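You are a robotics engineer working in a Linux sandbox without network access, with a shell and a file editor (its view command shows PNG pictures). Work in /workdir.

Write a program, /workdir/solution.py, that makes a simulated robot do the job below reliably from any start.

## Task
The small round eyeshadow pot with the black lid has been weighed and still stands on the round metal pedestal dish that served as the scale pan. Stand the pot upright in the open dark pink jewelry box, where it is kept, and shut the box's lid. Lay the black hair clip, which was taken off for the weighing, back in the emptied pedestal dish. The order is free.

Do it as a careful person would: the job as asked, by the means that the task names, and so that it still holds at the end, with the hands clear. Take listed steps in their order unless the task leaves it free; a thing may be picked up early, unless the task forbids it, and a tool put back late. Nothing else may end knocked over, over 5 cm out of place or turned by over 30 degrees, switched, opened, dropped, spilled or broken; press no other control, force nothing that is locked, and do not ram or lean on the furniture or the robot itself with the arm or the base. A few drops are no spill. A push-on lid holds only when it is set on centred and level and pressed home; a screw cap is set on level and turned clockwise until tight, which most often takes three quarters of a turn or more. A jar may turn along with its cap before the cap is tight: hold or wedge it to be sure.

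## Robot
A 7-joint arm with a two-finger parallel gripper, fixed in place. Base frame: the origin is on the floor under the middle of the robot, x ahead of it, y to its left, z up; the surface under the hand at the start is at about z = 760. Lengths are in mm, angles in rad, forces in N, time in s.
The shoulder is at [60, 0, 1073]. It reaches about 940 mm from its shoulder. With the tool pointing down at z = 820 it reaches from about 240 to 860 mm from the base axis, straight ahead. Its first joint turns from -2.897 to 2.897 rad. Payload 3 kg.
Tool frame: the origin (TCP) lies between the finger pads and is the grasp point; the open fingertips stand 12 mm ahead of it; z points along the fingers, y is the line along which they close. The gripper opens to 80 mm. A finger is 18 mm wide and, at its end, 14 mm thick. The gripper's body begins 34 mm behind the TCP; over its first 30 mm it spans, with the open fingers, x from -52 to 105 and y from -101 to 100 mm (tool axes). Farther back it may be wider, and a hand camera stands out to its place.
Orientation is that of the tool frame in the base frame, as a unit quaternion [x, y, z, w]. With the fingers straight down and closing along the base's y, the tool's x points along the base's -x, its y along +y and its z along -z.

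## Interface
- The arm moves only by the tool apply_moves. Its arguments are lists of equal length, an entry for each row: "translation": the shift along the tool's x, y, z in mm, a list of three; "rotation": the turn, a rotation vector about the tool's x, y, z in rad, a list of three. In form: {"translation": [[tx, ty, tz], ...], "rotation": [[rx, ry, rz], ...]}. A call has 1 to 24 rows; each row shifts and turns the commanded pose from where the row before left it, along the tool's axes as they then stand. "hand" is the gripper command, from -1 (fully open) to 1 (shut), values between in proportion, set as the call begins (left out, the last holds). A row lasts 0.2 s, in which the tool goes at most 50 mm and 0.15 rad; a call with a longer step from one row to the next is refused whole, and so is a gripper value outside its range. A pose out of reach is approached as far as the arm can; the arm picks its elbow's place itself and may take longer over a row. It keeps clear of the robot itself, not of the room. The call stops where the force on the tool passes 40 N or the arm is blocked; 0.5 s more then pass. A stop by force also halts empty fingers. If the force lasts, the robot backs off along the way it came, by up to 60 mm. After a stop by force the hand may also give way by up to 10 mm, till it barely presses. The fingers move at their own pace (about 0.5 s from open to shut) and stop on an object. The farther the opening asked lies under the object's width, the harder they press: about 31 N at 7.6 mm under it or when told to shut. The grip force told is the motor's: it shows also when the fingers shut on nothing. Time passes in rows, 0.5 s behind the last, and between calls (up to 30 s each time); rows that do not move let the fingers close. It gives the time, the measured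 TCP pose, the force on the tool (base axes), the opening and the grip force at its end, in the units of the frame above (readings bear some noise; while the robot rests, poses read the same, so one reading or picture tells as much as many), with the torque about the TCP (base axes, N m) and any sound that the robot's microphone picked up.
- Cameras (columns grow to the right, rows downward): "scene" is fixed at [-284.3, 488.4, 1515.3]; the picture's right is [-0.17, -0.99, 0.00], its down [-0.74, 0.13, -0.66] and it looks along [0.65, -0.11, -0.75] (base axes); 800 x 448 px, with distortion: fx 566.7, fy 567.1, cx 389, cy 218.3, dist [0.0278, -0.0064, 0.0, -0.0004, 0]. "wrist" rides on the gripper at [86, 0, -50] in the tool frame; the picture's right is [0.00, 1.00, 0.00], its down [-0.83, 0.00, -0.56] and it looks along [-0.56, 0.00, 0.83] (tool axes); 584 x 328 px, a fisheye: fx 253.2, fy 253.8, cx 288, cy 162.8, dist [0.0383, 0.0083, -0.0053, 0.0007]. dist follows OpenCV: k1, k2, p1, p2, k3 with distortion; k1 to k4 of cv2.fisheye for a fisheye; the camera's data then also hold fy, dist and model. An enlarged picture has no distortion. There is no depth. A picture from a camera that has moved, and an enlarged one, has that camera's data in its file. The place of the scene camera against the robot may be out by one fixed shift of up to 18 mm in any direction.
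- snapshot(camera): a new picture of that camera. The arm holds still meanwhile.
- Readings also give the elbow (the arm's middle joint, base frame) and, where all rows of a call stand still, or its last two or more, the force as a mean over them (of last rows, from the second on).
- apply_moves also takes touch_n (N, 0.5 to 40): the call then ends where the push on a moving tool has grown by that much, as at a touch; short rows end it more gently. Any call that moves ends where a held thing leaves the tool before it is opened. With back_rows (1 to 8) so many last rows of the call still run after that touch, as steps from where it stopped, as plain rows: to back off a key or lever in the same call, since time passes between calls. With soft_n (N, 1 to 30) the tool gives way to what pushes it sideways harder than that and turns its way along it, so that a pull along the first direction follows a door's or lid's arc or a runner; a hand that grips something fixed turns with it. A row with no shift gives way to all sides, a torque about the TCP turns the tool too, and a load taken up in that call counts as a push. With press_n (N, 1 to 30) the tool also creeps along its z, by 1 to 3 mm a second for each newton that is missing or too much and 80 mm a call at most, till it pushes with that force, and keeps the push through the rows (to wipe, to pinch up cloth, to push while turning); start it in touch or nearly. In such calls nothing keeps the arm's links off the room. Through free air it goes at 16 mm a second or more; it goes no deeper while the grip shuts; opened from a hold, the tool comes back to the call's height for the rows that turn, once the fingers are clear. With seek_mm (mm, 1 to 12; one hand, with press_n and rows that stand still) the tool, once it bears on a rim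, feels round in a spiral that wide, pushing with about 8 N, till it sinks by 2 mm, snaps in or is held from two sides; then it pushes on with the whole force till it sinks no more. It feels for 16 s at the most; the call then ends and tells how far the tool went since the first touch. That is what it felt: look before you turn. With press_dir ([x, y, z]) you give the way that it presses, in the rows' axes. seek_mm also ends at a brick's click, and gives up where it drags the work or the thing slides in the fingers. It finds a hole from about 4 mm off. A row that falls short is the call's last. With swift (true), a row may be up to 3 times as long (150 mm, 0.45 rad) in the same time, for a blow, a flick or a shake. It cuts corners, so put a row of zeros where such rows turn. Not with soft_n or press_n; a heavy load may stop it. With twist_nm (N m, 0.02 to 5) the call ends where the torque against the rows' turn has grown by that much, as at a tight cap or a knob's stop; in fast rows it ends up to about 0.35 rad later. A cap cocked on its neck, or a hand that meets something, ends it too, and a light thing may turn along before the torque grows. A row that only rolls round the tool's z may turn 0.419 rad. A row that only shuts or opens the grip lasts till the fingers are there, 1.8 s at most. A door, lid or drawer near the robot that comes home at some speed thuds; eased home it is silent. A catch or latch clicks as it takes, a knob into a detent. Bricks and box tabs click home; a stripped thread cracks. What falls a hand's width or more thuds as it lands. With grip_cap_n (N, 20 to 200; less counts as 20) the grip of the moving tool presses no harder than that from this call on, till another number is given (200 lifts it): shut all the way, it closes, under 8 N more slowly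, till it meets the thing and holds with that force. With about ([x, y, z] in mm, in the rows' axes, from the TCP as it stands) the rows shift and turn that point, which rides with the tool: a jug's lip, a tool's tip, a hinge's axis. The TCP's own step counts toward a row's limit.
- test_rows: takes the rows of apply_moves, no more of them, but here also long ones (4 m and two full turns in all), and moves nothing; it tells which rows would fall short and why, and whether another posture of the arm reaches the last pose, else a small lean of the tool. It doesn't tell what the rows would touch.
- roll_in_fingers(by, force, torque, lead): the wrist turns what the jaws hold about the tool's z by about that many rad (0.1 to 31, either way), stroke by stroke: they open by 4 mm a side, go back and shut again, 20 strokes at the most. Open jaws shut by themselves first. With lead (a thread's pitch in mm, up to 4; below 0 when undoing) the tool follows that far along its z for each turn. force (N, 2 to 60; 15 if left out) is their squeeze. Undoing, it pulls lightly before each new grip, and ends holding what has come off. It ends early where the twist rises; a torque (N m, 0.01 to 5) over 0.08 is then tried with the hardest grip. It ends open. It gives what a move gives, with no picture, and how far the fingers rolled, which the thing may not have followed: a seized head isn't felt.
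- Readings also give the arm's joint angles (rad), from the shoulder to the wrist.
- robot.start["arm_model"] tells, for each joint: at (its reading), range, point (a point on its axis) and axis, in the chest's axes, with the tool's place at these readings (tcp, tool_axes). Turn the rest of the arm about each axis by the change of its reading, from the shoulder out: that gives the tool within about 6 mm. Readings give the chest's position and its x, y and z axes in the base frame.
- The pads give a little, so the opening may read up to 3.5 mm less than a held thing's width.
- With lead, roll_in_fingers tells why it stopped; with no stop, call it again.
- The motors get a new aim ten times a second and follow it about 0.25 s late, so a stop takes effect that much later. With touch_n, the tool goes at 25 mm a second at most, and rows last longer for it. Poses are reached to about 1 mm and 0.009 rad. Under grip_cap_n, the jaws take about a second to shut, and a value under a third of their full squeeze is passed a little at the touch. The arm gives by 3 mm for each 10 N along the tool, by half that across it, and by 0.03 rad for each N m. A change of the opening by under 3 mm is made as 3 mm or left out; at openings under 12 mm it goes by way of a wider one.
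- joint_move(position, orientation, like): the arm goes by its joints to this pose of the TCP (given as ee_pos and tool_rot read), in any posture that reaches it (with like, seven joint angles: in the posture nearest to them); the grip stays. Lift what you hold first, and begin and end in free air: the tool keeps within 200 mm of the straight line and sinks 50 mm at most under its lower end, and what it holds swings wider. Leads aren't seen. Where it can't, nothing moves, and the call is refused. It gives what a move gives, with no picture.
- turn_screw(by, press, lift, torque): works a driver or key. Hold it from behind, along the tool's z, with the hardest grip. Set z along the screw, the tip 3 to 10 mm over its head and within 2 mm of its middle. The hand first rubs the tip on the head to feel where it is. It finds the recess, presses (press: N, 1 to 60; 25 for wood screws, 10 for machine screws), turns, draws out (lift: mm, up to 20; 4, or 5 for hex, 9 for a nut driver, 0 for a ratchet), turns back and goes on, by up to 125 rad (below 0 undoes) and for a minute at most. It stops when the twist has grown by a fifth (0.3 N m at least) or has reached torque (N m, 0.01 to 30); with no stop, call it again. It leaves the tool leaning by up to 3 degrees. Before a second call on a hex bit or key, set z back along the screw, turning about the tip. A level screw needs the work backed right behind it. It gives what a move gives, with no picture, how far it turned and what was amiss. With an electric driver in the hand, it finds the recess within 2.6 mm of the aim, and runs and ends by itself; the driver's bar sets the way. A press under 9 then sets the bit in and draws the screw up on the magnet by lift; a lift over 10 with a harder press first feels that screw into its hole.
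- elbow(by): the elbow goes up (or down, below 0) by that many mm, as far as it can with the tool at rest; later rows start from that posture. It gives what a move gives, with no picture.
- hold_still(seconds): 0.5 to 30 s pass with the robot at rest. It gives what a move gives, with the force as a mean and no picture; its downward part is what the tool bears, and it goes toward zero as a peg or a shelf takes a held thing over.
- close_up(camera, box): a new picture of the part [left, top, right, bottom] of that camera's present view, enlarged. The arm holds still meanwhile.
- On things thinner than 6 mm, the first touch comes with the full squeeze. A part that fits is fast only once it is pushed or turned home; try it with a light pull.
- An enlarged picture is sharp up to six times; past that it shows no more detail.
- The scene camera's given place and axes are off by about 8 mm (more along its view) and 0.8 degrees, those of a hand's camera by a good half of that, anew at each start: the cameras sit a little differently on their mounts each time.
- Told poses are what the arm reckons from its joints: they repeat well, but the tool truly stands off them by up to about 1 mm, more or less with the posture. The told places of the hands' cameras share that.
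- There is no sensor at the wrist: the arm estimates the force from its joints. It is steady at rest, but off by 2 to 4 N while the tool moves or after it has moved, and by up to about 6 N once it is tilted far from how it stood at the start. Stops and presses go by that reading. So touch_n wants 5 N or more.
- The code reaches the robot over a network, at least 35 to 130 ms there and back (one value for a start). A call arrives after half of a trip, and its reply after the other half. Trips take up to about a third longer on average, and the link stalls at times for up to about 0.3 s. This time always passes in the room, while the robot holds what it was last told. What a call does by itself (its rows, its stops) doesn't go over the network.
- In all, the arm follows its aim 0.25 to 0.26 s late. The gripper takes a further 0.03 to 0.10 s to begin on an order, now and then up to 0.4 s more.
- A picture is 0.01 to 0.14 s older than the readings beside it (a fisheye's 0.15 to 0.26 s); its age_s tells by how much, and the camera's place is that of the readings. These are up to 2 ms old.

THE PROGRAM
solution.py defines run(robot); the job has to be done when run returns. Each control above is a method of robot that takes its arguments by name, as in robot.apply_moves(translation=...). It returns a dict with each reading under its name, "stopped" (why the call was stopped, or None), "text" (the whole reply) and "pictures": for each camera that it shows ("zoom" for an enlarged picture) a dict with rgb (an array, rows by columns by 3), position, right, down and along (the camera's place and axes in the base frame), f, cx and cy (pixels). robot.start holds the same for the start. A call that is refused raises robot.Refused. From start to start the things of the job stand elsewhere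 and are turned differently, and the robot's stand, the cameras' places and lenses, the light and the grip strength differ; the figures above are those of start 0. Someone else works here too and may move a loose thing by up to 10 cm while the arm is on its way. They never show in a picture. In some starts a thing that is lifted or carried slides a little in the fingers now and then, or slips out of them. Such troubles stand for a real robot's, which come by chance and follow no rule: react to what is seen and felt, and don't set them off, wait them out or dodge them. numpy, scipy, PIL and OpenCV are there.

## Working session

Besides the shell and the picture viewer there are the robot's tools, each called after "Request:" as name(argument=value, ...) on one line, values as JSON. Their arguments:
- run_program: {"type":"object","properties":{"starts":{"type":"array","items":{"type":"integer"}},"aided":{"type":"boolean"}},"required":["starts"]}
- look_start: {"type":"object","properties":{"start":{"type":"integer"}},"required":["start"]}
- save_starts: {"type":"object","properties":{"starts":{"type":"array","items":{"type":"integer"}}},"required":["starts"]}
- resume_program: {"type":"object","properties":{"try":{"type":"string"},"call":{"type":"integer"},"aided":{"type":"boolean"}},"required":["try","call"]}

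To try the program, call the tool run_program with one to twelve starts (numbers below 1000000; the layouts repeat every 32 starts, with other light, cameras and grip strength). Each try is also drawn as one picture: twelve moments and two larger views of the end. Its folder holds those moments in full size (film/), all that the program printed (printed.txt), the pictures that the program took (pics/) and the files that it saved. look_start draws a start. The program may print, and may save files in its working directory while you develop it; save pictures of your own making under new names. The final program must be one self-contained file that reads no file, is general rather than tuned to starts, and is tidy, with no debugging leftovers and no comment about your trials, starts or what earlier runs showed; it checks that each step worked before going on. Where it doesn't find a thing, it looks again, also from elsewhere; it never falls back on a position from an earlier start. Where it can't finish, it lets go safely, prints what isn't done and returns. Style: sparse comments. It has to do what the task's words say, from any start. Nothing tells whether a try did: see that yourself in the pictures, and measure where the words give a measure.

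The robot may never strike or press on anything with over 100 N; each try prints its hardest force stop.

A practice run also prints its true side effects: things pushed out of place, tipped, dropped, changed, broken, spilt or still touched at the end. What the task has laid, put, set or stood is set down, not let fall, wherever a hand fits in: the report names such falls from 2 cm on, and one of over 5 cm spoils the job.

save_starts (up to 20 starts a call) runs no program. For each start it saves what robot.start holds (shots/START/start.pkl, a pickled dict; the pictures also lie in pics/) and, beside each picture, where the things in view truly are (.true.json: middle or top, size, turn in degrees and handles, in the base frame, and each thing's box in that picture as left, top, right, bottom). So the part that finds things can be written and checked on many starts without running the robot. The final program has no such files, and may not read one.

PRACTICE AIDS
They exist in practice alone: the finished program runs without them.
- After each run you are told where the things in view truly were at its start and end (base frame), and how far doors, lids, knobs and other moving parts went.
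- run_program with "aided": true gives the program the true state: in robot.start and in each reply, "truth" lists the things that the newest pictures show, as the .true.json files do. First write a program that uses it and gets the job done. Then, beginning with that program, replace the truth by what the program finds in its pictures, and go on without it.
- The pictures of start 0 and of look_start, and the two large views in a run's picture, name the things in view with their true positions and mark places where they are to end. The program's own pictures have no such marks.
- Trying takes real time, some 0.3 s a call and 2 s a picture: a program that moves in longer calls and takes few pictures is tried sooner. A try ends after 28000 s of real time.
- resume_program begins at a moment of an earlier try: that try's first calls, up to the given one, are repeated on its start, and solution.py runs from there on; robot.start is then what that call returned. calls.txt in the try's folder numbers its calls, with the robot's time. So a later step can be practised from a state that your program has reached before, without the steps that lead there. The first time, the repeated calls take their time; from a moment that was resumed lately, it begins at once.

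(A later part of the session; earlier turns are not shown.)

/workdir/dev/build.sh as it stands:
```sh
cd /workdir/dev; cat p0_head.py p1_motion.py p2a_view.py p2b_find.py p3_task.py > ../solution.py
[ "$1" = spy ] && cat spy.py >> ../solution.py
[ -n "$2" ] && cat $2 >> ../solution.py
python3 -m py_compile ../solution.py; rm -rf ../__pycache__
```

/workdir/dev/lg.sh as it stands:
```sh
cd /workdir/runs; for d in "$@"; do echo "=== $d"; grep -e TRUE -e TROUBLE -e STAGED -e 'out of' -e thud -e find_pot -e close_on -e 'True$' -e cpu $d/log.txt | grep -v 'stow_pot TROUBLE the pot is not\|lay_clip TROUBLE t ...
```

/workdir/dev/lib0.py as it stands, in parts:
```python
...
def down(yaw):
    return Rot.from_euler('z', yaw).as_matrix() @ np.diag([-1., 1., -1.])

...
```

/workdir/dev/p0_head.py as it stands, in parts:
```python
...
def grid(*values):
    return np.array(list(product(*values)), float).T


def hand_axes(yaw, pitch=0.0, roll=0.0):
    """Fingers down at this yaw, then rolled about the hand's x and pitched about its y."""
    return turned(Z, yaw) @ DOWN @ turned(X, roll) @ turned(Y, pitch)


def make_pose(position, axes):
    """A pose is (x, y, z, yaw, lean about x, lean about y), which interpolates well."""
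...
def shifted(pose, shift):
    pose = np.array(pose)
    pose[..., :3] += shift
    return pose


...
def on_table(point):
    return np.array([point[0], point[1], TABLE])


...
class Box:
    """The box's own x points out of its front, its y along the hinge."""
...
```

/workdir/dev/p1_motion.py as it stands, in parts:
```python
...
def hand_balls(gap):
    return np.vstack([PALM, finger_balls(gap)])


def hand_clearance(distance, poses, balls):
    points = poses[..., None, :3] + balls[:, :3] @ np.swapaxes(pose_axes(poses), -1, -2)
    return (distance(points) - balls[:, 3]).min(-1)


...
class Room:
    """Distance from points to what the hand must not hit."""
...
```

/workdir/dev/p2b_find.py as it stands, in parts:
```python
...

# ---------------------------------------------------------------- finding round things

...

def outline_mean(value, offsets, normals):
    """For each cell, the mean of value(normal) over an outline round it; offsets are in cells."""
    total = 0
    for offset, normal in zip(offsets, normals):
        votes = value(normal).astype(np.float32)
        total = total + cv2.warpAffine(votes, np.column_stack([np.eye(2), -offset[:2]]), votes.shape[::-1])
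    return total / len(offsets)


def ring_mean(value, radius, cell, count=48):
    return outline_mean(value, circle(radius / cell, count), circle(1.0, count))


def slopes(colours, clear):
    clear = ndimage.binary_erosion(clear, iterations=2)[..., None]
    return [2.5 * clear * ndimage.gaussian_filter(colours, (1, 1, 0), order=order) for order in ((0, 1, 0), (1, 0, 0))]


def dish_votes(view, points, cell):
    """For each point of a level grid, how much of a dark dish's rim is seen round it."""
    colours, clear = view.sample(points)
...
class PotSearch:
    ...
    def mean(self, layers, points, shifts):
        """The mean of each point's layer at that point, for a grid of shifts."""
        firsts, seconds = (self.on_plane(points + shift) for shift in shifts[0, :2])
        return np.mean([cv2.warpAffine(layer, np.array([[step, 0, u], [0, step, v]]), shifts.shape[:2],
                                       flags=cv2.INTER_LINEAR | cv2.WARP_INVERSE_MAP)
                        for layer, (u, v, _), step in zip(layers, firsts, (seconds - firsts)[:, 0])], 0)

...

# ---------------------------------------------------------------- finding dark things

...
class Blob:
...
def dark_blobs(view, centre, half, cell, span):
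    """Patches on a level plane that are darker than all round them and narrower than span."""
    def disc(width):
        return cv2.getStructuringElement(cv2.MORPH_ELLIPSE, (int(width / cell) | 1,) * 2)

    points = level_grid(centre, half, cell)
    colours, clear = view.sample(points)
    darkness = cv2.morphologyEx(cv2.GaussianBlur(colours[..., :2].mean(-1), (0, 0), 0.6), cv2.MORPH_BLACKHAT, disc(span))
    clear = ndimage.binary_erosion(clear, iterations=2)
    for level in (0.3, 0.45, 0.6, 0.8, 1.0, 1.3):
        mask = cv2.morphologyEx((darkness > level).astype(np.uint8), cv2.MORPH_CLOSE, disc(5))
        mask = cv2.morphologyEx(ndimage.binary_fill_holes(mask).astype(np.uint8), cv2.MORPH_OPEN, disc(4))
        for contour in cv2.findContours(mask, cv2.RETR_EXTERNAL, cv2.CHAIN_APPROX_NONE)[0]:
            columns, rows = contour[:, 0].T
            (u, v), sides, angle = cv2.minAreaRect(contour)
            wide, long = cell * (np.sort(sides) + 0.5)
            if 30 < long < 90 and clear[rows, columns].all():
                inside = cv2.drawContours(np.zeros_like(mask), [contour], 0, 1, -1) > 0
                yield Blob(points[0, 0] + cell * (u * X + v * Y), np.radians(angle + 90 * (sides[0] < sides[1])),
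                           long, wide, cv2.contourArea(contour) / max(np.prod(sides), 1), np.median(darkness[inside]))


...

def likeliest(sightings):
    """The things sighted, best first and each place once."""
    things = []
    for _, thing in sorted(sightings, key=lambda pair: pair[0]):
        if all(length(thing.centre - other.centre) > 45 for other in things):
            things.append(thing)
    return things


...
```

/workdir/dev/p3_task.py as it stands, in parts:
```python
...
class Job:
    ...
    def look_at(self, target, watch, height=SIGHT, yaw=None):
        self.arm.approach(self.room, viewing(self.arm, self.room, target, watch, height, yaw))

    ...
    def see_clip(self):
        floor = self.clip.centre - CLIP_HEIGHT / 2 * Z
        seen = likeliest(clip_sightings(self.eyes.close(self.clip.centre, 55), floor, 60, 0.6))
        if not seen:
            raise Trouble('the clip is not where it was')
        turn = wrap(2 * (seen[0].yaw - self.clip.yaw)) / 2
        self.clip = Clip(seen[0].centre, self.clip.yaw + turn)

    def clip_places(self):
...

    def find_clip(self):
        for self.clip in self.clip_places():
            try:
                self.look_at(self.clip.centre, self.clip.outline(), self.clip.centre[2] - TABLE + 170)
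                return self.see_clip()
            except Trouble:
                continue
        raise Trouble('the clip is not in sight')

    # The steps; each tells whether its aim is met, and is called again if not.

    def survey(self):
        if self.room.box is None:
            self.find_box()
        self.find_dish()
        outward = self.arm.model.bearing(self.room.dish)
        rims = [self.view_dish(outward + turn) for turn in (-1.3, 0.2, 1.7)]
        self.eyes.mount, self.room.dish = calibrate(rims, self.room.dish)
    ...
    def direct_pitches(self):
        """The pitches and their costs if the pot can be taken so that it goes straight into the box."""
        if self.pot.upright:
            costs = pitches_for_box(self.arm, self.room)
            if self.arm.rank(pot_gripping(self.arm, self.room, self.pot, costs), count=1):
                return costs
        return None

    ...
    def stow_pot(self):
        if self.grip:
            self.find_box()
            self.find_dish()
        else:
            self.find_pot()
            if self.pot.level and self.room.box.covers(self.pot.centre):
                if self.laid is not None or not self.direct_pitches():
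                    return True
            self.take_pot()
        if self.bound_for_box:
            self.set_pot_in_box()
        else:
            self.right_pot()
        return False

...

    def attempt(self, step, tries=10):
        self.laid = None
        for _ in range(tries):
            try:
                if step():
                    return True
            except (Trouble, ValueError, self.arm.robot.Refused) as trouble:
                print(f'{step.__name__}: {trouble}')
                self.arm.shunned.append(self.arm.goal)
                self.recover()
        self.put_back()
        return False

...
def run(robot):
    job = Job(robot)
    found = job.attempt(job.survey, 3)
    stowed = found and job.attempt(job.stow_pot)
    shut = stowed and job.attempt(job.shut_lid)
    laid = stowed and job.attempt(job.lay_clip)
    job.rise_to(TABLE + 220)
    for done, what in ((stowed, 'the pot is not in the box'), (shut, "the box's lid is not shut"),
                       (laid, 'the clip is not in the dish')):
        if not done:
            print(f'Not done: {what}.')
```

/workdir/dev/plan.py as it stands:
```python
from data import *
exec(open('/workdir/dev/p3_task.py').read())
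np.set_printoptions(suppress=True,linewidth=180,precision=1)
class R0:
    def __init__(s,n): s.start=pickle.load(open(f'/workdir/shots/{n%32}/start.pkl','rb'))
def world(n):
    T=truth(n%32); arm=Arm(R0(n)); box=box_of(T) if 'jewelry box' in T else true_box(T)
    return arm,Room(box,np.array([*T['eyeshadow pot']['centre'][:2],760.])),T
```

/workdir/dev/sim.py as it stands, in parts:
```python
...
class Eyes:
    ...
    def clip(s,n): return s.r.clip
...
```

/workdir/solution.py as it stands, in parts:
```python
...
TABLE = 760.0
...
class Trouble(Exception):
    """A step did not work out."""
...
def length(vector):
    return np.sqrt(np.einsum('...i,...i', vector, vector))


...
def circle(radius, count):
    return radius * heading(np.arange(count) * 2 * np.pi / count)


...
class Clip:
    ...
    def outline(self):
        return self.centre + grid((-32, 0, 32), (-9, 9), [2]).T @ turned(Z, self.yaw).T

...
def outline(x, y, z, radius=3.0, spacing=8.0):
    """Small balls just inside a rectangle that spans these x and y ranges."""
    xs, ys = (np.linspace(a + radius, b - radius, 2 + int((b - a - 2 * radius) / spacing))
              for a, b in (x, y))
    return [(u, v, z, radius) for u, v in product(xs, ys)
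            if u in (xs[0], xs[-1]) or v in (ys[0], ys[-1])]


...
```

Request:
resume_program(try="runs/026_start20", call=159, aided=true)

```text
start 20: the program ran to its end; ended at 322 s after 3 calls; force stops 1, the hardest at 40 N; side effects: none; picture: runs/027_start20/film.png
truly, at the start (base frame, mm): eyeshadow pot middle [590.0, 48.0, 844.0], turned -90.0 degrees; case top [585.0, 562.0, 765.0], turned 69.0 degrees; jewelry box lid middle [504.0, 594.0, 910.0], turned to 100.0 degrees (shut 0.0, open 100.0); hair clip middle [515.0, 311.0, 764.0], turned -22.0 degrees; clip stand top [590.0, 48.0, 834.0], turned -90.0 degrees; eyeshadow pot lid middle [590.0, 48.0, 854.0], turned -90.0 degrees; pedestal dish middle [590.0, 48.0, 807.0], turned -90.0 degrees
truly, at the end (base frame, mm): jewelry box lid middle [585.0, 562.0, 854.0], turned to -0.0 degrees (shut 0.0, open 100.0); hair clip middle [590.0, 48.0, 838.0], turned 12.0 degrees; clip stand top [590.0, 48.0, 834.0], turned -90.0 degrees
truly, parts that move: jewelry box lid turns from 0 (shut) to 100 (open) degrees: 100 at the start, -0 to 100 on the way, -0 at the end; black hair clip arm turns from 0 (shut) to 24 (open) degrees: -0 at the start, -0 to -0 on the way, -0 at the end; mirror head turns from 0 (shut) to 180 (open) degrees: -0 at the start, -0 to -0 on the way, -0 at the end; mirror light knob turns from 0 (shut) to 120 (open) degrees: 0 at the start, 0 to 0 on the way, 0 at the end; palette lid turns from 0 (shut) to 135 (open) degrees: -0 at the start, -0 to -0 on the way, -0 at the end
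[0.37, 0.274, -0.496, 2.15, -2.224, -0.354, -1.103]
t: 317.3
ee_pos: [587.8, 48.3, 1062.8]
tool_rot: [0.956, 0.105, 0.273, -0.029]
ft_force: [-0.2, 1.3, -1.3]
ft_torque: [-0.34, -0.13, -0.18]
finger_gap: 20.8
finger_force: 0.0
joint angles: [0.391, 0.113, -0.398, 1.929, -2.861, -0.579, -0.407]
elbow: [174.9, 13.0, 1378.0]
out of reach, approached as far as the arm can: row 4 (row 4: joint 5, 6 at its end (1 is at the shoulder); short by 5.0 mm and 0.017 rad)
joints allow a turn about the tool's z of: [2.443, -3.142]
chest position: [-0.1, 0.0, 1073.0]
chest axes: [[1.0, 0.0, 0.0], [0.0, 1.0, 0.0], [0.0, 0.0, 1.0]]
stops so far: 1, the hardest at 40 N
t: 321.9
ee_pos: [342.6, 345.9, 1128.2]
tool_rot: [-0.001, 1.0, 0.0, -0.002]
ft_force: [0.4, -1.5, 0.7]
ft_torque: [0.2, -0.05, -0.01]
finger_gap: 20.8
finger_force: 0.1
joint angles: [0.869, -0.342, 0.014, 2.286, 0.007, 1.201, 0.88]
elbow: [41.2, -21.0, 1398.0]
chest position: [-0.1, 0.0, 1073.0]
chest axes: [[1.0, 0.0, 0.0], [0.0, 1.0, 0.0], [0.0, 0.0, 1.0]]
stops so far: 1, the hardest at 40 N
```

```bash
cd /workdir/dev && bash build.sh spy x_stage.py
```

```text
(no output)
```

Request:
run_program(starts=[20,26,2,27,30], aided=true)

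```text
start 20: the program ran to its end; ended at 206 s after 104 calls; force stops 0; side effects: cream pot was dropped, not set down; eyeshadow pot was let fall 11 cm into its place; picture: runs/028_start20/film.png
truly, at the start (base frame, mm): eyeshadow pot middle [590.0, 48.0, 844.0], turned -90.0 degrees; case top [585.0, 562.0, 765.0], turned 69.0 degrees; jewelry box lid middle [504.0, 594.0, 910.0], turned to 100.0 degrees (shut 0.0, open 100.0); hair clip middle [515.0, 311.0, 764.0], turned -22.0 degrees; clip stand top [590.0, 48.0, 834.0], turned -90.0 degrees; eyeshadow pot lid middle [590.0, 48.0, 854.0], turned -90.0 degrees; pedestal dish middle [590.0, 48.0, 807.0], turned -90.0 degrees
truly, at the end (base frame, mm): jewelry box lid middle [585.0, 562.0, 854.0], turned to -0.0 degrees (shut 0.0, open 100.0); hair clip middle [590.0, 50.0, 838.0], turned -49.0 degrees; clip stand top [590.0, 48.0, 834.0], turned -90.0 degrees; black hair clip arm middle [590.0, 50.0, 840.0], turned to -0.0 degrees (shut 0.0, open 24.0); pedestal dish middle [590.0, 48.0, 807.0], turned -90.0 degrees; bangle middle [810.0, 178.0, 765.0], turned -90.0 degrees; paper tissue middle [817.0, -167.0, 762.0], its own corners [[759.0, -102.0, 762.0], [731.0, -191.0, 760.0], [874.0, -236.0, 760.0], [902.0, -140.0, 760.0]], 100% lying open; makeup mirror middle [928.0, -66.0, 929.0], turned -90.0 degrees; swatch card middle [715.0, -260.0, 760.0], turned -84.0 degrees
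truly, parts that move: jewelry box lid turns from 0 (shut) to 100 (open) degrees: 100 at the start, -0 to 100 on the way, -0 at the end; black hair clip arm turns from 0 (shut) to 24 (open) degrees: -0 at the start, -0 to -0 on the way, -0 at the end; mirror light knob turns from 0 (shut) to 120 (open) degrees: 0 at the start, 0 to 0 on the way, 0 at the end; mirror head turns from 0 (shut) to 180 (open) degrees: -0 at the start, -0 to -0 on the way, -0 at the end; palette lid turns from 0 (shut) to 135 (open) degrees: -0 at the start, -0 to -0 on the way, -0 at the end
stow_pot: the arm stopped on its way (stopped in row 24: the held thing left the tool; the commanded pose is now the measured one)
True True True

start 26: the program ran to its end; ended at 264 s after 134 calls; force stops 0; side effects: none; picture: runs/028_start26/film.png
truly, at the start (base frame, mm): eyeshadow pot middle [590.0, -42.0, 844.0], turned -90.0 degrees; jewelry box lid middle [512.0, 401.0, 910.0], turned to 100.0 degrees (shut 0.0, open 100.0); hair clip middle [492.0, 277.0, 764.0], turned 30.0 degrees; clip stand top [590.0, -42.0, 834.0], turned -90.0 degrees; black hair clip arm middle [492.0, 277.0, 766.0], turned to -0.0 degrees (shut 0.0, open 24.0); jewelry box middle [599.0, 422.0, 802.0], turned 104.0 degrees
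truly, at the end (base frame, mm): jewelry box lid middle [596.0, 421.0, 854.0], turned to -0.0 degrees (shut 0.0, open 100.0); hair clip middle [589.0, -43.0, 838.0], turned 44.0 degrees; clip stand top [590.0, -42.0, 834.0], turned -90.0 degrees; black hair clip arm middle [589.0, -43.0, 840.0], turned to -0.0 degrees (shut 0.0, open 24.0); pedestal dish middle [590.0, -42.0, 807.0], turned -90.0 degrees; bangle middle [810.0, 88.0, 765.0], turned -90.0 degrees; mirror head middle [928.0, -116.0, 1088.0], turned to -0.0 degrees (shut 0.0, open 180.0); mirror light knob middle [862.0, -121.0, 790.0], turned to 0.0 degrees (shut 0.0, open 120.0); paper tissue middle [817.0, -217.0, 762.0], its own corners [[759.0, -152.0, 762.0], [731.0, -241.0, 760.0], [874.0, -286.0, 760.0], [902.0, -190.0, 760.0]], 100% lying open; swatch card middle [715.0, -310.0, 760.0], turned -84.0 degrees; makeup mirror middle [928.0, -116.0, 929.0], turned -90.0 degrees
truly, parts that move: jewelry box lid turns from 0 (shut) to 100 (open) degrees: 100 at the start, -0 to 100 on the way, -0 at the end; black hair clip arm turns from 0 (shut) to 24 (open) degrees: -0 at the start, -0 to -0 on the way, -0 at the end; mirror head turns from 0 (shut) to 180 (open) degrees: -0 at the start, -0 to -0 on the way, -0 at the end; mirror light knob turns from 0 (shut) to 120 (open) degrees: 0 at the start, 0 to 0 on the way, 0 at the end; palette lid turns from 0 (shut) to 135 (open) degrees: -0 at the start, -0 to -0 on the way, -0 at the end
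True True True

start 2: the program ran to its end; ended at 299 s after 146 calls; force stops 0; side effects: none; picture: runs/028_start2/film.png
truly, at the start (base frame, mm): eyeshadow pot middle [540.0, -55.0, 844.0], turned -90.0 degrees; case top [515.0, 352.0, 765.0], turned 118.0 degrees; jewelry box lid middle [439.0, 311.0, 910.0], turned to 100.0 degrees (shut 0.0, open 100.0); hair clip middle [427.0, -77.0, 764.0], turned 147.0 degrees; clip stand top [540.0, -55.0, 834.0], turned -90.0 degrees
truly, at the end (base frame, mm): jewelry box lid middle [515.0, 352.0, 854.0], turned to -0.0 degrees (shut 0.0, open 100.0); hair clip middle [537.0, -56.0, 838.0], turned -179.0 degrees; clip stand top [540.0, -55.0, 834.0], turned -90.0 degrees; black hair clip arm middle [537.0, -56.0, 840.0], turned to -0.0 degrees (shut 0.0, open 24.0); pedestal dish middle [540.0, -55.0, 807.0], turned -90.0 degrees; bangle middle [760.0, 75.0, 765.0], turned -90.0 degrees; mirror head middle [878.0, -166.0, 1088.0], turned to -0.0 degrees (shut 0.0, open 180.0); mirror light knob middle [812.0, -171.0, 790.0], turned to 0.0 degrees (shut 0.0, open 120.0); paper tissue middle [767.0, -267.0, 762.0], its own corners [[709.0, -202.0, 762.0], [681.0, -291.0, 760.0], [824.0, -336.0, 760.0], [852.0, -240.0, 760.0]], 100% lying open; makeup mirror middle [878.0, -166.0, 929.0], turned -90.0 degrees; swatch card middle [665.0, -360.0, 760.0], turned -84.0 degrees
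truly, parts that move: jewelry box lid turns from 0 (shut) to 100 (open) degrees: 100 at the start, -0 to 100 on the way, -0 at the end; black hair clip arm turns from 0 (shut) to 24 (open) degrees: -0 at the start, -0 to -0 on the way, -0 at the end; mirror head turns from 0 (shut) to 180 (open) degrees: -0 at the start, -0 to -0 on the way, -0 at the end; mirror light knob turns from 0 (shut) to 120 (open) degrees: 0 at the start, 0 to 0 on the way, 0 at the end; palette lid turns from 0 (shut) to 135 (open) degrees: -0 at the start, -0 to -0 on the way, -0 at the end; gold hair clip arm turns from 0 (shut) to 24 (open) degrees: -0 at the start, -0 to -0 on the way, -0 at the end
shut_lid: there is no clear way for the hand
True True True

start 27: the program ran to its end; ended at 345 s after 177 calls; force stops 0; side effects: none; picture: runs/028_start27/film.png
truly, at the start (base frame, mm): eyeshadow pot middle [392.0, 449.0, 844.0], turned -45.0 degrees; case top [34.0, 759.0, 765.0], turned 8.0 degrees; jewelry box lid middle [21.0, 845.0, 910.0], turned to 100.0 degrees (shut 0.0, open 100.0); hair clip middle [375.0, 317.0, 764.0], turned -101.0 degrees; clip stand top [392.0, 449.0, 834.0], turned -45.0 degrees
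truly, at the end (base frame, mm): jewelry box lid middle [34.0, 759.0, 854.0], turned to -0.0 degrees (shut 0.0, open 100.0); hair clip middle [390.0, 445.0, 839.0], turned 59.0 degrees; clip stand top [392.0, 449.0, 834.0], turned -45.0 degrees; black hair clip arm middle [392.0, 443.0, 839.0], turned to -0.0 degrees (shut 0.0, open 24.0); pedestal dish middle [392.0, 449.0, 807.0], turned -45.0 degrees; bangle middle [456.0, 697.0, 765.0], turned -45.0 degrees; mirror head middle [774.0, 610.0, 1088.0], turned to -0.0 degrees (shut 0.0, open 180.0)
truly, parts that move: jewelry box lid turns from 0 (shut) to 100 (open) degrees: 100 at the start, -0 to 100 on the way, -0 at the end; black hair clip arm turns from 0 (shut) to 24 (open) degrees: -0 at the start, -0 to -0 on the way, -0 at the end; mirror head turns from 0 (shut) to 180 (open) degrees: -0 at the start, -0 to -0 on the way, -0 at the end; mirror light knob turns from 0 (shut) to 120 (open) degrees: 0 at the start, 0 to 0 on the way, 0 at the end; gold hair clip arm turns from 0 (shut) to 24 (open) degrees: -0 at the start, -0 to -0 on the way, -0 at the end
lay_clip: the clip is not in sight
True True True

start 30: the program ran to its end; ended at 236 s after 123 calls; force stops 0; side effects: none; picture: runs/028_start30/film.png
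truly, at the start (base frame, mm): eyeshadow pot middle [607.0, 90.0, 844.0], turned -90.0 degrees; case top [559.0, 598.0, 765.0], turned -142.0 degrees; jewelry box lid middle [613.0, 530.0, 910.0], turned to 100.0 degrees (shut 0.0, open 100.0); hair clip middle [533.0, 331.0, 764.0], turned -58.0 degrees; clip stand top [607.0, 90.0, 834.0], turned -90.0 degrees
truly, at the end (base frame, mm): jewelry box lid middle [559.0, 598.0, 854.0], turned to -0.0 degrees (shut 0.0, open 100.0); hair clip middle [608.0, 89.0, 839.0], turned 138.0 degrees; clip stand top [607.0, 90.0, 834.0], turned -90.0 degrees; black hair clip arm middle [609.0, 89.0, 836.0], turned to -0.0 degrees (shut 0.0, open 24.0); pedestal dish middle [607.0, 90.0, 807.0], turned -90.0 degrees; bangle middle [827.0, 220.0, 765.0], turned -90.0 degrees
truly, parts that move: jewelry box lid turns from 0 (shut) to 100 (open) degrees: 100 at the start, -0 to 100 on the way, -0 at the end; black hair clip arm turns from 0 (shut) to 24 (open) degrees: -0 at the start, -0 to -0 on the way, -0 at the end; gold hair clip arm turns from 0 (shut) to 24 (open) degrees: -0 at the start, -0 to -0 on the way, -0 at the end; mirror light knob turns from 0 (shut) to 120 (open) degrees: 0 at the start, 0 to 0 on the way, 0 at the end
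True True True
```

```bash
cd /workdir/runs && sed -n '/STAGED pot/,/shut_lid/p' 028_start20/log.txt | sed 's/Pot(centre=array//; s/up=array//' | cut -c1-170; echo; sed -n '/stow_pot True/,/shut_lid True/p' 028_start2/log.txt | cut -c1-150; grep -E '^(9[0-9]|10[0-9]) ' 028_start2/joints.txt | head -0; echo; sed -n '/STAGED clip/,$p' 028_start27/log.txt | cut -c1-150; grep TRUE 028_start27/log.txt; echo; grep -h -B3 'left the tool' 0*/log.txt | cut -c1-130 | grep -e 'left the' -e close_on
```

```text
STAGED pot
[34 t63] see_dish [590.8  48.4] 70
[34 t63] find_pot ([589.2,  71.6, 846.5]), ([0., 0., 1.]))
[37 t73] see_pot ([587.6,  72.4, 846.5]), ([0., 0., 1.]))
[39 t78] lower short -0.4 at [587.2  73.1 859.6] [90. 14. -0.] gap 58.9 f [-0.4, 0.1, 1.5]
[40 t80] close_on 44.2
call 42 heard: thud
call 42 stopped in row 24: the held thing left the tool; the commanded pose is now the measured one
[42 t89] stow_pot TROUBLE the arm stopped on its way (stopped in row 24: the held thing left the tool; the commanded pose is now the measured one)
[46 t96] see_dish [590.6  48.2] 69
[48 t102] box_from True [584.8 563.6] -21.5 lid 100
[49 t102] find_pot ([585.6, 614.7, 777.5]), ([0., 0., 1.]))
[49 t102] stow_pot True
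[52 t112] box_from True [585.5 563.7] 338.4 lid 100
[54 t115] check_box None [585.5 563.7] 338.4 lid 100
[57 t127] shut_lid False

[81 t174] stow_pot True
[84 t178] box_from True [515.3 352.8] 388.2 lid 100
[86 t182] check_box None [515.3 352.8] 388.2 lid 100
[90 t199] shut_lid False
[93 t203] box_from True [516.9 353.1] 387.8 lid 3
[93 t203] shut_lid TROUBLE there is no clear way for the hand
[98 t215] box_from True [516.2 351.1] 387.7 lid 3
[100 t218] check_box None [516.2 351.1] 387.7 lid 3
call 102 stopped in row 5: the force on the tool changed by as much as was asked; the commanded pose now lies on the ro
[102 t224] lower short 4.5 at [558.  372.1 878.5] [27.7 -0.   0.1] gap 0.0 f [-1.6, -1.0, 4.5]
call 105 heard: click
[107 t230] shut_lid True

STAGED clip
[121 t241] see_dish [392.7 450.3] 67
[125 t244] see_clip [327.7 347.1 763.5] 45
[128 t249] see_clip [328.9 347.1 763.5] 45
[130 t256] lower short 0.0 at [324.7 342.5 773.5] [45.  0.  0.] gap 35.7 f [0.4, -1.0, 0.5]
[131 t258] close_on 6.1
[134 t262] see_dish [392.  448.4] 61
call 136 stopped in row 7: the force on the tool changed by as much as was asked; the commanded pose now lies on the ro
[136 t269] lower short -0.3 at [388.  443.3 847.3] [60.  -0.1  0.1] gap 6.1 f [0.1, -0.9, 1.1]
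[138 t273] lay_clip False
[140 t274] see_dish [392.7 450.4] 63
[144 t279] see_clip TROUBLE the clip is not where it was
[146 t281] see_clip TROUBLE the clip is not where it was
[155 t301] see_clip TROUBLE the clip is not where it was
[159 t309] see_clip TROUBLE the clip is not where it was
[161 t311] see_clip TROUBLE the clip is not where it was
[169 t328] see_clip TROUBLE the clip is not where it was
[172 t335] lay_clip TROUBLE the clip is not in sight
[175 t342] see_dish [393.2 449.9] 72
[177 t344] see_clip [392.2 444.6 837.5] 59
[177 t344] lay_clip True
TRUE eyeshadow pot [368.0, 471.0, 856.0] 86 -109.0 r 32.0
TRUE hair clip [325.0, 345.0, 765.0] 91 43.0 r 125.0

[65 t119] close_on 9.9
call 67 stopped in row 11: the held thing left the tool; the commanded pose is now the measured one
[67 t124] lay_clip TROUBLE the arm stopped on its way (stopped in row 11: the held thing left the tool; the commanded pose is now 
[24 t40] close_on 44.1
call 26 stopped in row 4: the held thing left the tool; the commanded pose is now the measured one
[26 t44] stow_pot TROUBLE the arm stopped on its way (stopped in row 4: the held thing left the tool; the commanded pose is now th
[63 t126] close_on 10.1
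call 64 stopped in row 6: the held thing left the tool; the commanded pose is now the measured one
[25 t43] close_on 44.1
call 27 stopped in row 6: the held thing left the tool; the commanded pose is now the measured one
[27 t48] stow_pot TROUBLE the arm stopped on its way (stopped in row 6: the held thing left the tool; the commanded pose is now th
[25 t46] close_on 43.8
call 27 stopped in row 4: the held thing left the tool; the commanded pose is now the measured one
[27 t51] stow_pot TROUBLE the arm stopped on its way (stopped in row 4: the held thing left the tool; the commanded pose is now th
[44 t78] close_on 43.9
call 45 stopped in row 6: the held thing left the tool; the commanded pose is now the measured one
[25 t48] close_on 43.9
call 26 stopped in row 5: the held thing left the tool; the commanded pose is now the measured one
[24 t35] close_on 44.1
call 25 stopped in row 5: the held thing left the tool; the commanded pose is now the measured one
[82 t136] close_on 43.8
call 84 stopped in row 3: the held thing left the tool; the commanded pose is now the measured one
[142 t240] close_on 44.1
call 143 stopped in row 5: the held thing left the tool; the commanded pose is now the measured one
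[25 t47] close_on 43.9
call 26 stopped in row 6: the held thing left the tool; the commanded pose is now the measured one
[24 t43] close_on 43.8
call 25 stopped in row 5: the held thing left the tool; the commanded pose is now the measured one
[34 t59] close_on 43.9
call 36 stopped in row 5: the held thing left the tool; the commanded pose is now the measured one
[36 t64] stow_pot TROUBLE the arm stopped on its way (stopped in row 5: the held thing left the tool; the commanded pose is now th
[47 t91] close_on 43.8
call 48 stopped in row 5: the held thing left the tool; the commanded pose is now the measured one
[205 t408] close_on 9.9
call 207 stopped in row 4: the held thing left the tool; the commanded pose is now the measured one
[226 t441] close_on 10.2
call 227 stopped in row 6: the held thing left the tool; the commanded pose is now the measured one
[40 t80] close_on 44.2
call 42 stopped in row 24: the held thing left the tool; the commanded pose is now the measured one
[42 t89] stow_pot TROUBLE the arm stopped on its way (stopped in row 24: the held thing left the tool; the commanded pose is now t
```

```bash
cd /workdir/dev && cat > t_map.py <<'E'
from plan import *
from multiprocessing import Pool
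box=Box(on_table([550,0]),np.pi); room=Room(box)
def best(c,rolls,pitches,rise,gap,yaws=np.arange(0,360,10)):
    yaw,pitch,roll=grid(np.radians(yaws),np.radians(pitches),np.radians(rolls))
    poses=make_pose(c+rise*Z,hand_axes(yaw,pitch,roll)); B=hand_balls(gap)
    cl=hand_clearance(room,poses,B[::5]); k=np.argsort(-cl)[:60]
    return np.min([hand_clearance(room,shifted(poses[k],h*Z),B) for h in (0,25,50,75)],0).max()
def row(a):
    x,opt=a; return [best(box.world([x,y,17.5]),*opt) for y in range(0,68,11)]
if __name__=='__main__':
  with Pool(2) as p:
    for opt in (([0,-12,12,-18,18],[0],13.5,59),([0,-12,12,-18,18],range(-30,51,10),13.5,59),([0,-6,6,-12,12,-18,18,-24,24],range(-30,51,10),13.5,53),([0,-6,6,-12,12,-18,18,-24,24],range(-30,51,10),18.5,53)):
        print(opt); print(np.array(p.map(row,[(x,opt) for x in range(-36,37,12)])).round().astype(int))
E
python3 t_map.py
```

```text
([0, -12, 12, -18, 18], [0], 13.5, 59)
[[-11 -11 -11 -11 -11 -11  -5]
 [ -9  -9  -9  -9  -9  -8  -5]
 [ -5  -4  -3  -3  -4  -5  -4]
 [ -4  -4  -3  -1  -2  -5  -3]
 [ -4  -4  -3  -1  -2  -5  -3]
 [ -4  -4  -3  -1  -2  -5  -3]
 [ -4  -4  -3  -3  -3  -5  -3]]
([0, -12, 12, -18, 18], range(-30, 51, 10), 13.5, 59)
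[[-10 -10 -10  -9  -5  -5  -5]
 [ -6  -6  -6  -5  -5  -5  -5]
 [ -5  -4  -3  -3  -2  -5  -3]
 [ -4  -4  -3  -1  -2  -5  -3]
 [ -4  -4  -3  -1  -2  -5  -3]
 [ -5  -4  -3  -1  -2  -5  -3]
 [ -4  -4  -3  -3  -2  -4  -3]]
([0, -6, 6, -12, 12, -18, 18, -24, 24], range(-30, 51, 10), 13.5, 53)
[[ -5 -11 -11 -11  -5  -5  -5]
 [ -6  -5  -5  -5  -5  -5  -5]
 [ -5  -4  -3  -3  -2  -5  -3]
 [ -4  -4  -3  -1  -1  -5  -3]
 [ -5  -4  -3  -1  -1  -5  -3]
 [ -5  -4  -3  -1  -1  -4  -3]
 [ -4  -4  -3  -3  -2  -4  -3]]
([0, -6, 6, -12, 12, -18, 18, -24, 24], range(-30, 51, 10), 18.5, 53)
[[-5 -5 -5 -5 -5 -5 -5]
 [-5 -5 -5 -5 -5 -5 -4]
 [-5 -4 -2 -2  0 -5 -3]
 [-4 -4 -3 -1  1 -5 -3]
 [-4 -4 -2 -1  1 -4 -3]
 [-5 -4 -3 -1  1 -4 -3]
 [-3 -4 -2  0  0 -4 -3]]
```

```bash
cd /workdir/dev && python3 - <<'E'
def sub(s, a, b, n=1):
    assert s.count(a) == n, (a, s.count(a))
    return s.replace(a, b)
def cut(s, a, b, new):
    i = s.index(a); j = s.index(b, i)
    return s[:i] + new + s[j:]
s = open('p3_task.py').read()
s = sub(s, """                if self.laid is not None or not self.direct_pitches():
                    return True
""", """                if self.laid is None:
                    print('The pot fell into the box, too deep to be taken again; it may be upside down.')
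                return True
""")
s = cut(s, "    def find_clip(self", "    # The steps;", '''    def find_clip(self):
        for self.clip in self.clip_places():
            with suppress(Trouble):
                if self.laid is None or length(self.clip.centre - self.laid) > 15:
                    self.look_at(self.clip.centre, self.clip.outline(), self.clip.centre[2] - TABLE + 170)
                    self.see_clip()
                return
        raise Trouble('the clip is not in sight')

''')
s = sub(s, "def attempt(self, step, tries=10):", "def attempt(self, step, tries=16):")
s = sub(s, "job.attempt(job.survey, 3)", "job.attempt(job.survey, 5)")
open('p3_task.py', 'w').write(s)

s = open('p2b_find.py').read()
s = cut(s, "def outline_mean(", "def slopes(", '''def ring_mean(value, radius, cell, count=48):
    """For each cell of a grid, the mean over a ring round it of the map value(outward direction)."""
    total = 0
    for out in circle(1.0, count):
        votes = value(out).astype(np.float32)
        shift = np.column_stack([np.eye(2), -out[:2] * radius / cell])
        total = total + cv2.warpAffine(votes, shift, votes.shape[::-1])
    return total / count


''')
s = sub(s, """    return [2.5 * clear * ndimage.gaussian_filter(colours, (1, 1, 0), order=order) for order in ((0, 1, 0), (1, 0, 0))]
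""", """    return [2.5 * clear * ndimage.gaussian_filter(colours, (1, 1, 0), order=order)
            for order in ((0, 1, 0), (1, 0, 0))]
""")
s = sub(s, """    darkness = cv2.morphologyEx(cv2.GaussianBlur(colours[..., :2].mean(-1), (0, 0), 0.6), cv2.MORPH_BLACKHAT, disc(span))
""", """    light = cv2.GaussianBlur(colours[..., :2].mean(-1), (0, 0), 0.6)
    darkness = cv2.morphologyEx(light, cv2.MORPH_BLACKHAT, disc(span))
""")
s = sub(s, "# ---------------------------------------------------------------- finding round things", "# ---------------------------------------------------------------- finding the dish")
s = sub(s, "# ---------------------------------------------------------------- finding dark things", "# ---------------------------------------------------------------- finding the clip")
s = sub(s, "def likeliest(", "# ---------------------------------------------------------------- taking pictures\n\ndef likeliest(")
open('p2b_find.py', 'w').write(s)
E
bash build.sh; cd ..; awk 'length>116{print FILENAME": "FNR": "length}' solution.py; python3 -m pyflakes solution.py 2>&1 | head; python3 - <<'E'
import ast,re
s=open('/workdir/solution.py').read(); t=ast.parse(s)
names=set()
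for n in ast.walk(t):
    if isinstance(n,(ast.FunctionDef,ast.ClassDef)): names.add(n.name)
    if isinstance(n,ast.Name) and isinstance(n.ctx,ast.Store): names.add(n.id)
    if isinstance(n,ast.Attribute) and isinstance(n.ctx,ast.Store): names.add(n.attr)
    if isinstance(n,ast.arg): names.add(n.arg)
print([n for n in names if len(re.findall(r'\b'+n+r'\b',s))<2])
E
wc -l solution.py; sed -n '/^# -* ways to do each step/,$p' solution.py | sed -n '150,420p'
```

```text
solution.py: 878: 118
solution.py: 1296: 118
solution.py: 1464: 118
python3.13: No module named pyflakes
['__call__']
1524 solution.py
    tips = (clip.centre + np.outer(along, heading(clip.yaw))
            + np.outer(1.5 - CLIP_HEIGHT / 2 + (10 - np.abs(corner)) * np.sin(np.abs(pitch)), Z))
    poses = make_pose(tips - TIP * axes[..., 2] + corner[:, None] * axes[..., 0], axes)
    back, costs = ways_back(room, clip, axes, slant)
    costs += 15 * np.abs(skew - skew.mean()) + 12 * np.abs(pitch) + np.abs(along) / 3 + turn_cost(arm, poses)
    return Task(from_above(poses, 105, 70, 35, 0, back=back), costs, [replace(room, floor=TABLE - 50)],
                hand_balls(span + 25), 4, 15, clip.outline())


def clip_laying(arm, room, grip):
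    """At the lean that took the clip, or at less if the dish has no room for that."""
    yaw, share = grid(np.radians(np.arange(0, 360, 15)), (1, 0.65))
    axes = rotation(np.outer(share, [*grip.stroke[-1, 4:], 0])) @ hand_axes(grip.stroke[-1, 3])
    axes = turned(Z, yaw) @ axes
    poses = make_pose(room.dish + (DISH_FLOOR + CLIP_HEIGHT / 2) * Z - axes @ grip.thing.centre, axes)
    costs = 30 * (1 - share) + turn_cost(arm, poses)
    return Task(from_above(poses, 85, 40, 0), costs, [room], PALM, 5, 20, dish_ring(room.dish))


# ---------------------------------------------------------------- the job

SIGHT = 275.0
ALONG_PADS = X + Z
# Turn about the robot, distance from it, and the camera's heading from straight outward.
LOOKOUTS = ((0, 450, 0), (0, 600, 1.6), (0, 600, -1.6), (-0.4, 500, 0), (0.4, 500, 0),
            (-0.7, 560, -1.0), (0.7, 560, 1.0))


@dataclass
class Grip:
    """A thing in the hand's axes, the opening that held it and the stroke that took it."""
    thing: object
    gap: float
    stroke: np.ndarray


class Job:
    def __init__(self, robot):
        self.arm = Arm(robot)
        self.eyes = Eyes(robot, self.arm)
        self.room = Room()
        self.ahead = self.arm.model.bearing(self.arm.pose)
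        self.pot = self.clip = self.pot_width = None
        self.grip = self.laid = None
        self.bound_for_box = self.latched = False

    # Moving

    def look_at(self, target, watch, height=SIGHT, yaw=None):
        self.arm.approach(self.room, viewing(self.arm, self.room, target, watch, height, yaw))

    def line_up(self, plan, look):
        """Goes to the start of the best stroke and looks again; returns the corrected stroke."""
        for _ in range(4):
            task = plan()
            index = self.arm.approach(self.room, task)
            try:
                look()
            except Trouble:
                # What the hand's camera cannot see from here stays as it was seen before.
                if task.watch is None or self.arm.unseen(self.room, self.arm.pose[None], task.watch)[0] < 0.3:
                    raise
            stroke = plan().strokes[index]
            change = stroke[-1] - task.strokes[index, -1]
            if length(change[:3]) < 6 and abs(wrap(change[3])) < 0.08:
                return stroke
        raise Trouble('the thing does not stay where it was seen')

    def lower(self, stroke, spare=0.0):
        """Follows the stroke down till a touch; returns how far above its end the hand stopped."""
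        if self.arm.move([*stroke[:-1], shifted(stroke[-1], 5 * backward(stroke))], step=10, touch_n=8)['arrived']:
            self.arm.move(shifted(stroke[-1], -spare * backward(stroke)), step=1.5, touch_n=6)
        return self.arm.position[2] - stroke[-1, 2]

    def rise_to(self, z, back=Z):
        for _ in range(3):
            left = z - self.arm.pose[2]
            if left > 3:
                self.arm.move([shifted(self.arm.pose, height * back) for height in (min(left, 4), left)], step=12)

    def let_go(self, gap, stroke):
        self.arm.set_gap(gap)
        self.grip, self.arm.load = None, NO_LOAD
        self.rise_to(stroke[0, 2], backward(stroke))

    def close_on(self, stroke, low, high):
        """Goes down and shuts the fingers on something of this width."""
        self.laid, opening = None, self.arm.gap
        if self.lower(stroke) > 3.5 or not low < self.arm.set_gap(0) < high or self.arm.reply['stopped']:
            self.let_go(opening, stroke)
            raise Trouble('the fingers did not get hold of the thing')

    def lift(self, thing, stroke):
        self.grip, self.arm.load = Grip(thing, self.arm.gap, stroke), thing.balls()
        self.rise_to(self.arm.pose[2] + 45, backward(stroke))
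        self.check_hold()

    def check_hold(self):
        if self.grip and self.arm.gap < 0.6 * self.grip.gap:
            self.grip, self.arm.load = None, NO_LOAD
            raise Trouble('the thing slipped out of the fingers')

    def release(self, gap, stroke):
        self.check_hold()
        self.laid = self.arm.position + self.arm.axes @ self.grip.thing.centre
        self.let_go(gap, stroke)

    # Looking

    def outlooks(self):
        """Pictures from where the hand is, then from other places."""
        yield [self.eyes.scene(), self.eyes.wide()]
        for turn, distance, yaw in LOOKOUTS:
            try:
                self.look_at(distance * heading(self.ahead + turn), None, SIGHT + 60, self.ahead + turn + yaw)
            except Trouble:
                self.check_hold()
                continue
            yield [self.eyes.wide()]

    def box_from(self, view, near=None):
        """Takes the box's state from this picture if it shows that well."""
        patch, last = pink_patch(view, near), self.room.box
        if patch is None:
            return False
        if last is None or last.lid > 1.5:
            box = patch.search(np.radians(np.arange(0, 360, 15)), [LID_OPEN])
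        else:
            box = patch.search(last.yaw + np.radians([-40, -20, 0, 20, 40]), [0.04, 0.8, 1.3, LID_OPEN])
        if patch.match(box) < (0.6 if near is None else 0.8) or not in_reach(box.foot):
            return False
        self.room.box = box
        return True

    def measure_box(self):
        for turn in (None, 1.6, 1.6):
            box = self.room.box
            self.look_at(box.foot, box.corners(), SIGHT + 15, turn and self.arm.pose[3] + turn)
            if self.box_from(self.eyes.wide(), box.foot) and length(self.room.box.foot - box.foot) < 40:
                return True
        return False

    def find_box(self):
        if self.room.box is not None and self.measure_box():
            return
        for views in self.outlooks():
            if any(self.box_from(view) for view in views) and self.measure_box():
                return
        raise Trouble('the box is not in sight')

    def check_box(self):
        """From close by the box is only partly seen, so it is measured anew if it seems to have moved."""
        known = self.room.box
        patch = pink_patch(self.eyes.wide(), known.foot)
        if patch is not None:
            seen = patch.fit(known, (8, 2), 0.05)
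            if patch.match(seen) > 0.75 and length(seen.corners() - known.corners()).max() < 10:
                return
        self.rise_to(TABLE + 200)
        self.find_box()

    def see_dish(self):
        """Looks from where the hand is; returns the picture and the rim's pixels."""
        view = self.eyes.close(self.room.dish + DISH_RIM * Z, DISH_RADIUS + 25)
        seen = dish_rim(view, self.room.dish, 25)
        if seen is None:
            view = self.eyes.wide()
            seen = dish_rim(view, self.room.dish, 120)
        if seen is None:
            raise Trouble('the dish is not where it was')
        self.room.dish = seen[0]
        return view, view.project(seen[1])

    def view_dish(self, yaw=None):
        self.look_at(self.room.dish, dish_ring(self.room.dish), SIGHT, yaw)
        return self.see_dish()

    def find_dish(self):
        known = [] if self.room.dish is None else [self.room.dish]
        for self.room.dish in chain(known, (place for views in self.outlooks() for place in dish_places(views))):
            try:
                return self.view_dish()
            except Trouble:
                self.check_hold()
        self.room.dish = known[0] if known else None
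        raise Trouble('the dish is not in sight')

    def floor_under(self, point):
        if self.room.box.covers(point):
            return on_table(point) + (BOX_RIM + LID_THICK if self.latched else BOX_WALL) * Z
        in_dish = length((point - self.room.dish)[:2]) < DISH_RADIUS and point[2] > TABLE + DISH_FLOOR - 10
        return on_table(point) + in_dish * DISH_FLOOR * Z

    def pots_at(self, point, half):
        return pot_sightings(self.eyes.close(point, half + 27), self.floor_under(point), half)

    def see_pot(self):
        """A pot on its side shows too little of its outline from close by, so it stays as seen from above."""
        if self.pot.level:
            view = self.eyes.close(self.pot.centre, 55)
            score, pot = PotSearch(view, self.floor_under(self.pot.centre), 28).level()
            if score < 0.46:
                raise Trouble('the pot is not where it was')
            self.pot.centre = pot.centre

    def pots_in_dish(self):
        view, _ = self.find_dish()
        return pot_sightings(view, self.room.dish + DISH_FLOOR * Z, 36)

    def pots_in_box(self):
        self.find_box()
        box = self.room.box
        view = self.eyes.close(box.foot + BOX_WALL * Z, 125)
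        return [(misfit, pot) for along in (-48, 0, 48)
                for misfit, pot in pot_sightings(view, box.world([0, along, BOX_WALL]), 42) if box.covers(pot.centre)]

    def pot_places(self):
        """Dark patches on the table, and the ground that the dish hides from above."""
        last = self.room.dish if self.pot is None else self.pot.centre
        hidden = sorted(self.room.dish + circle(85, 6), key=self.room.box.body_distance)
        for views in self.outlooks():
            hints = likeliest(pair for view in views for pair in pot_hints(view, last))
            yield from [hint.centre for hint in hints if self.room(hint.centre) > 0][:2] + hidden

    def pot_searches(self):
        """Looks where the pot was put, then in the dish and the box, then all over the table."""
        if self.laid is not None:
            sightings = list(self.pots_at(self.laid, 28))
            self.find_box()
            yield sightings
        yield self.pots_in_dish()
        yield self.pots_in_box()
        checked = []
        for place in map(on_table, self.pot_places()):
            if not self.room.box.covers(place) and all(length(place - other) > 25 for other in checked):
                checked.append(place)
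                with suppress(Trouble):
                    self.look_at(place, Pot(place + POT_HEIGHT / 2 * Z, Z).top(), 190)
                    yield self.pots_at(place, 50)

    def find_pot(self):
        for sightings in self.pot_searches():
            for self.pot in likeliest(sightings):
                return
        raise Trouble('the pot is not in sight')

    def see_clip(self):
        floor = self.clip.centre - CLIP_HEIGHT / 2 * Z
        seen = likeliest(clip_sightings(self.eyes.close(self.clip.centre, 55), floor, 60, 0.6))
        if not seen:
            raise Trouble('the clip is not where it was')
        turn = wrap(2 * (seen[0].yaw - self.clip.yaw)) / 2
        self.clip = Clip(seen[0].centre, self.clip.yaw + turn)

    def clip_places(self):
        if self.clip is not None:
            view, _ = self.find_dish()
            yield from likeliest(clip_sightings(view, self.room.dish + DISH_FLOOR * Z, 70, 0.6))[:1]
        lid = self.room.box.foot + (BOX_RIM + LID_THICK) * Z
        for views in self.outlooks():
            sightings = []
            for view in views:
                sightings += clip_sightings(view, TABLE * Z + 500 * heading(self.ahead), 560, 1.5)
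                sightings += [pair for pair in clip_sightings(view, lid, 130, 1.5)
                              if self.latched and self.room.box.covers(pair[1].centre)]
            yield from [clip for clip in likeliest(sightings) if self.room(clip.centre) > 0][:2]

    def find_clip(self):
        for self.clip in self.clip_places():
            with suppress(Trouble):
                if self.laid is None or length(self.clip.centre - self.laid) > 15:
```

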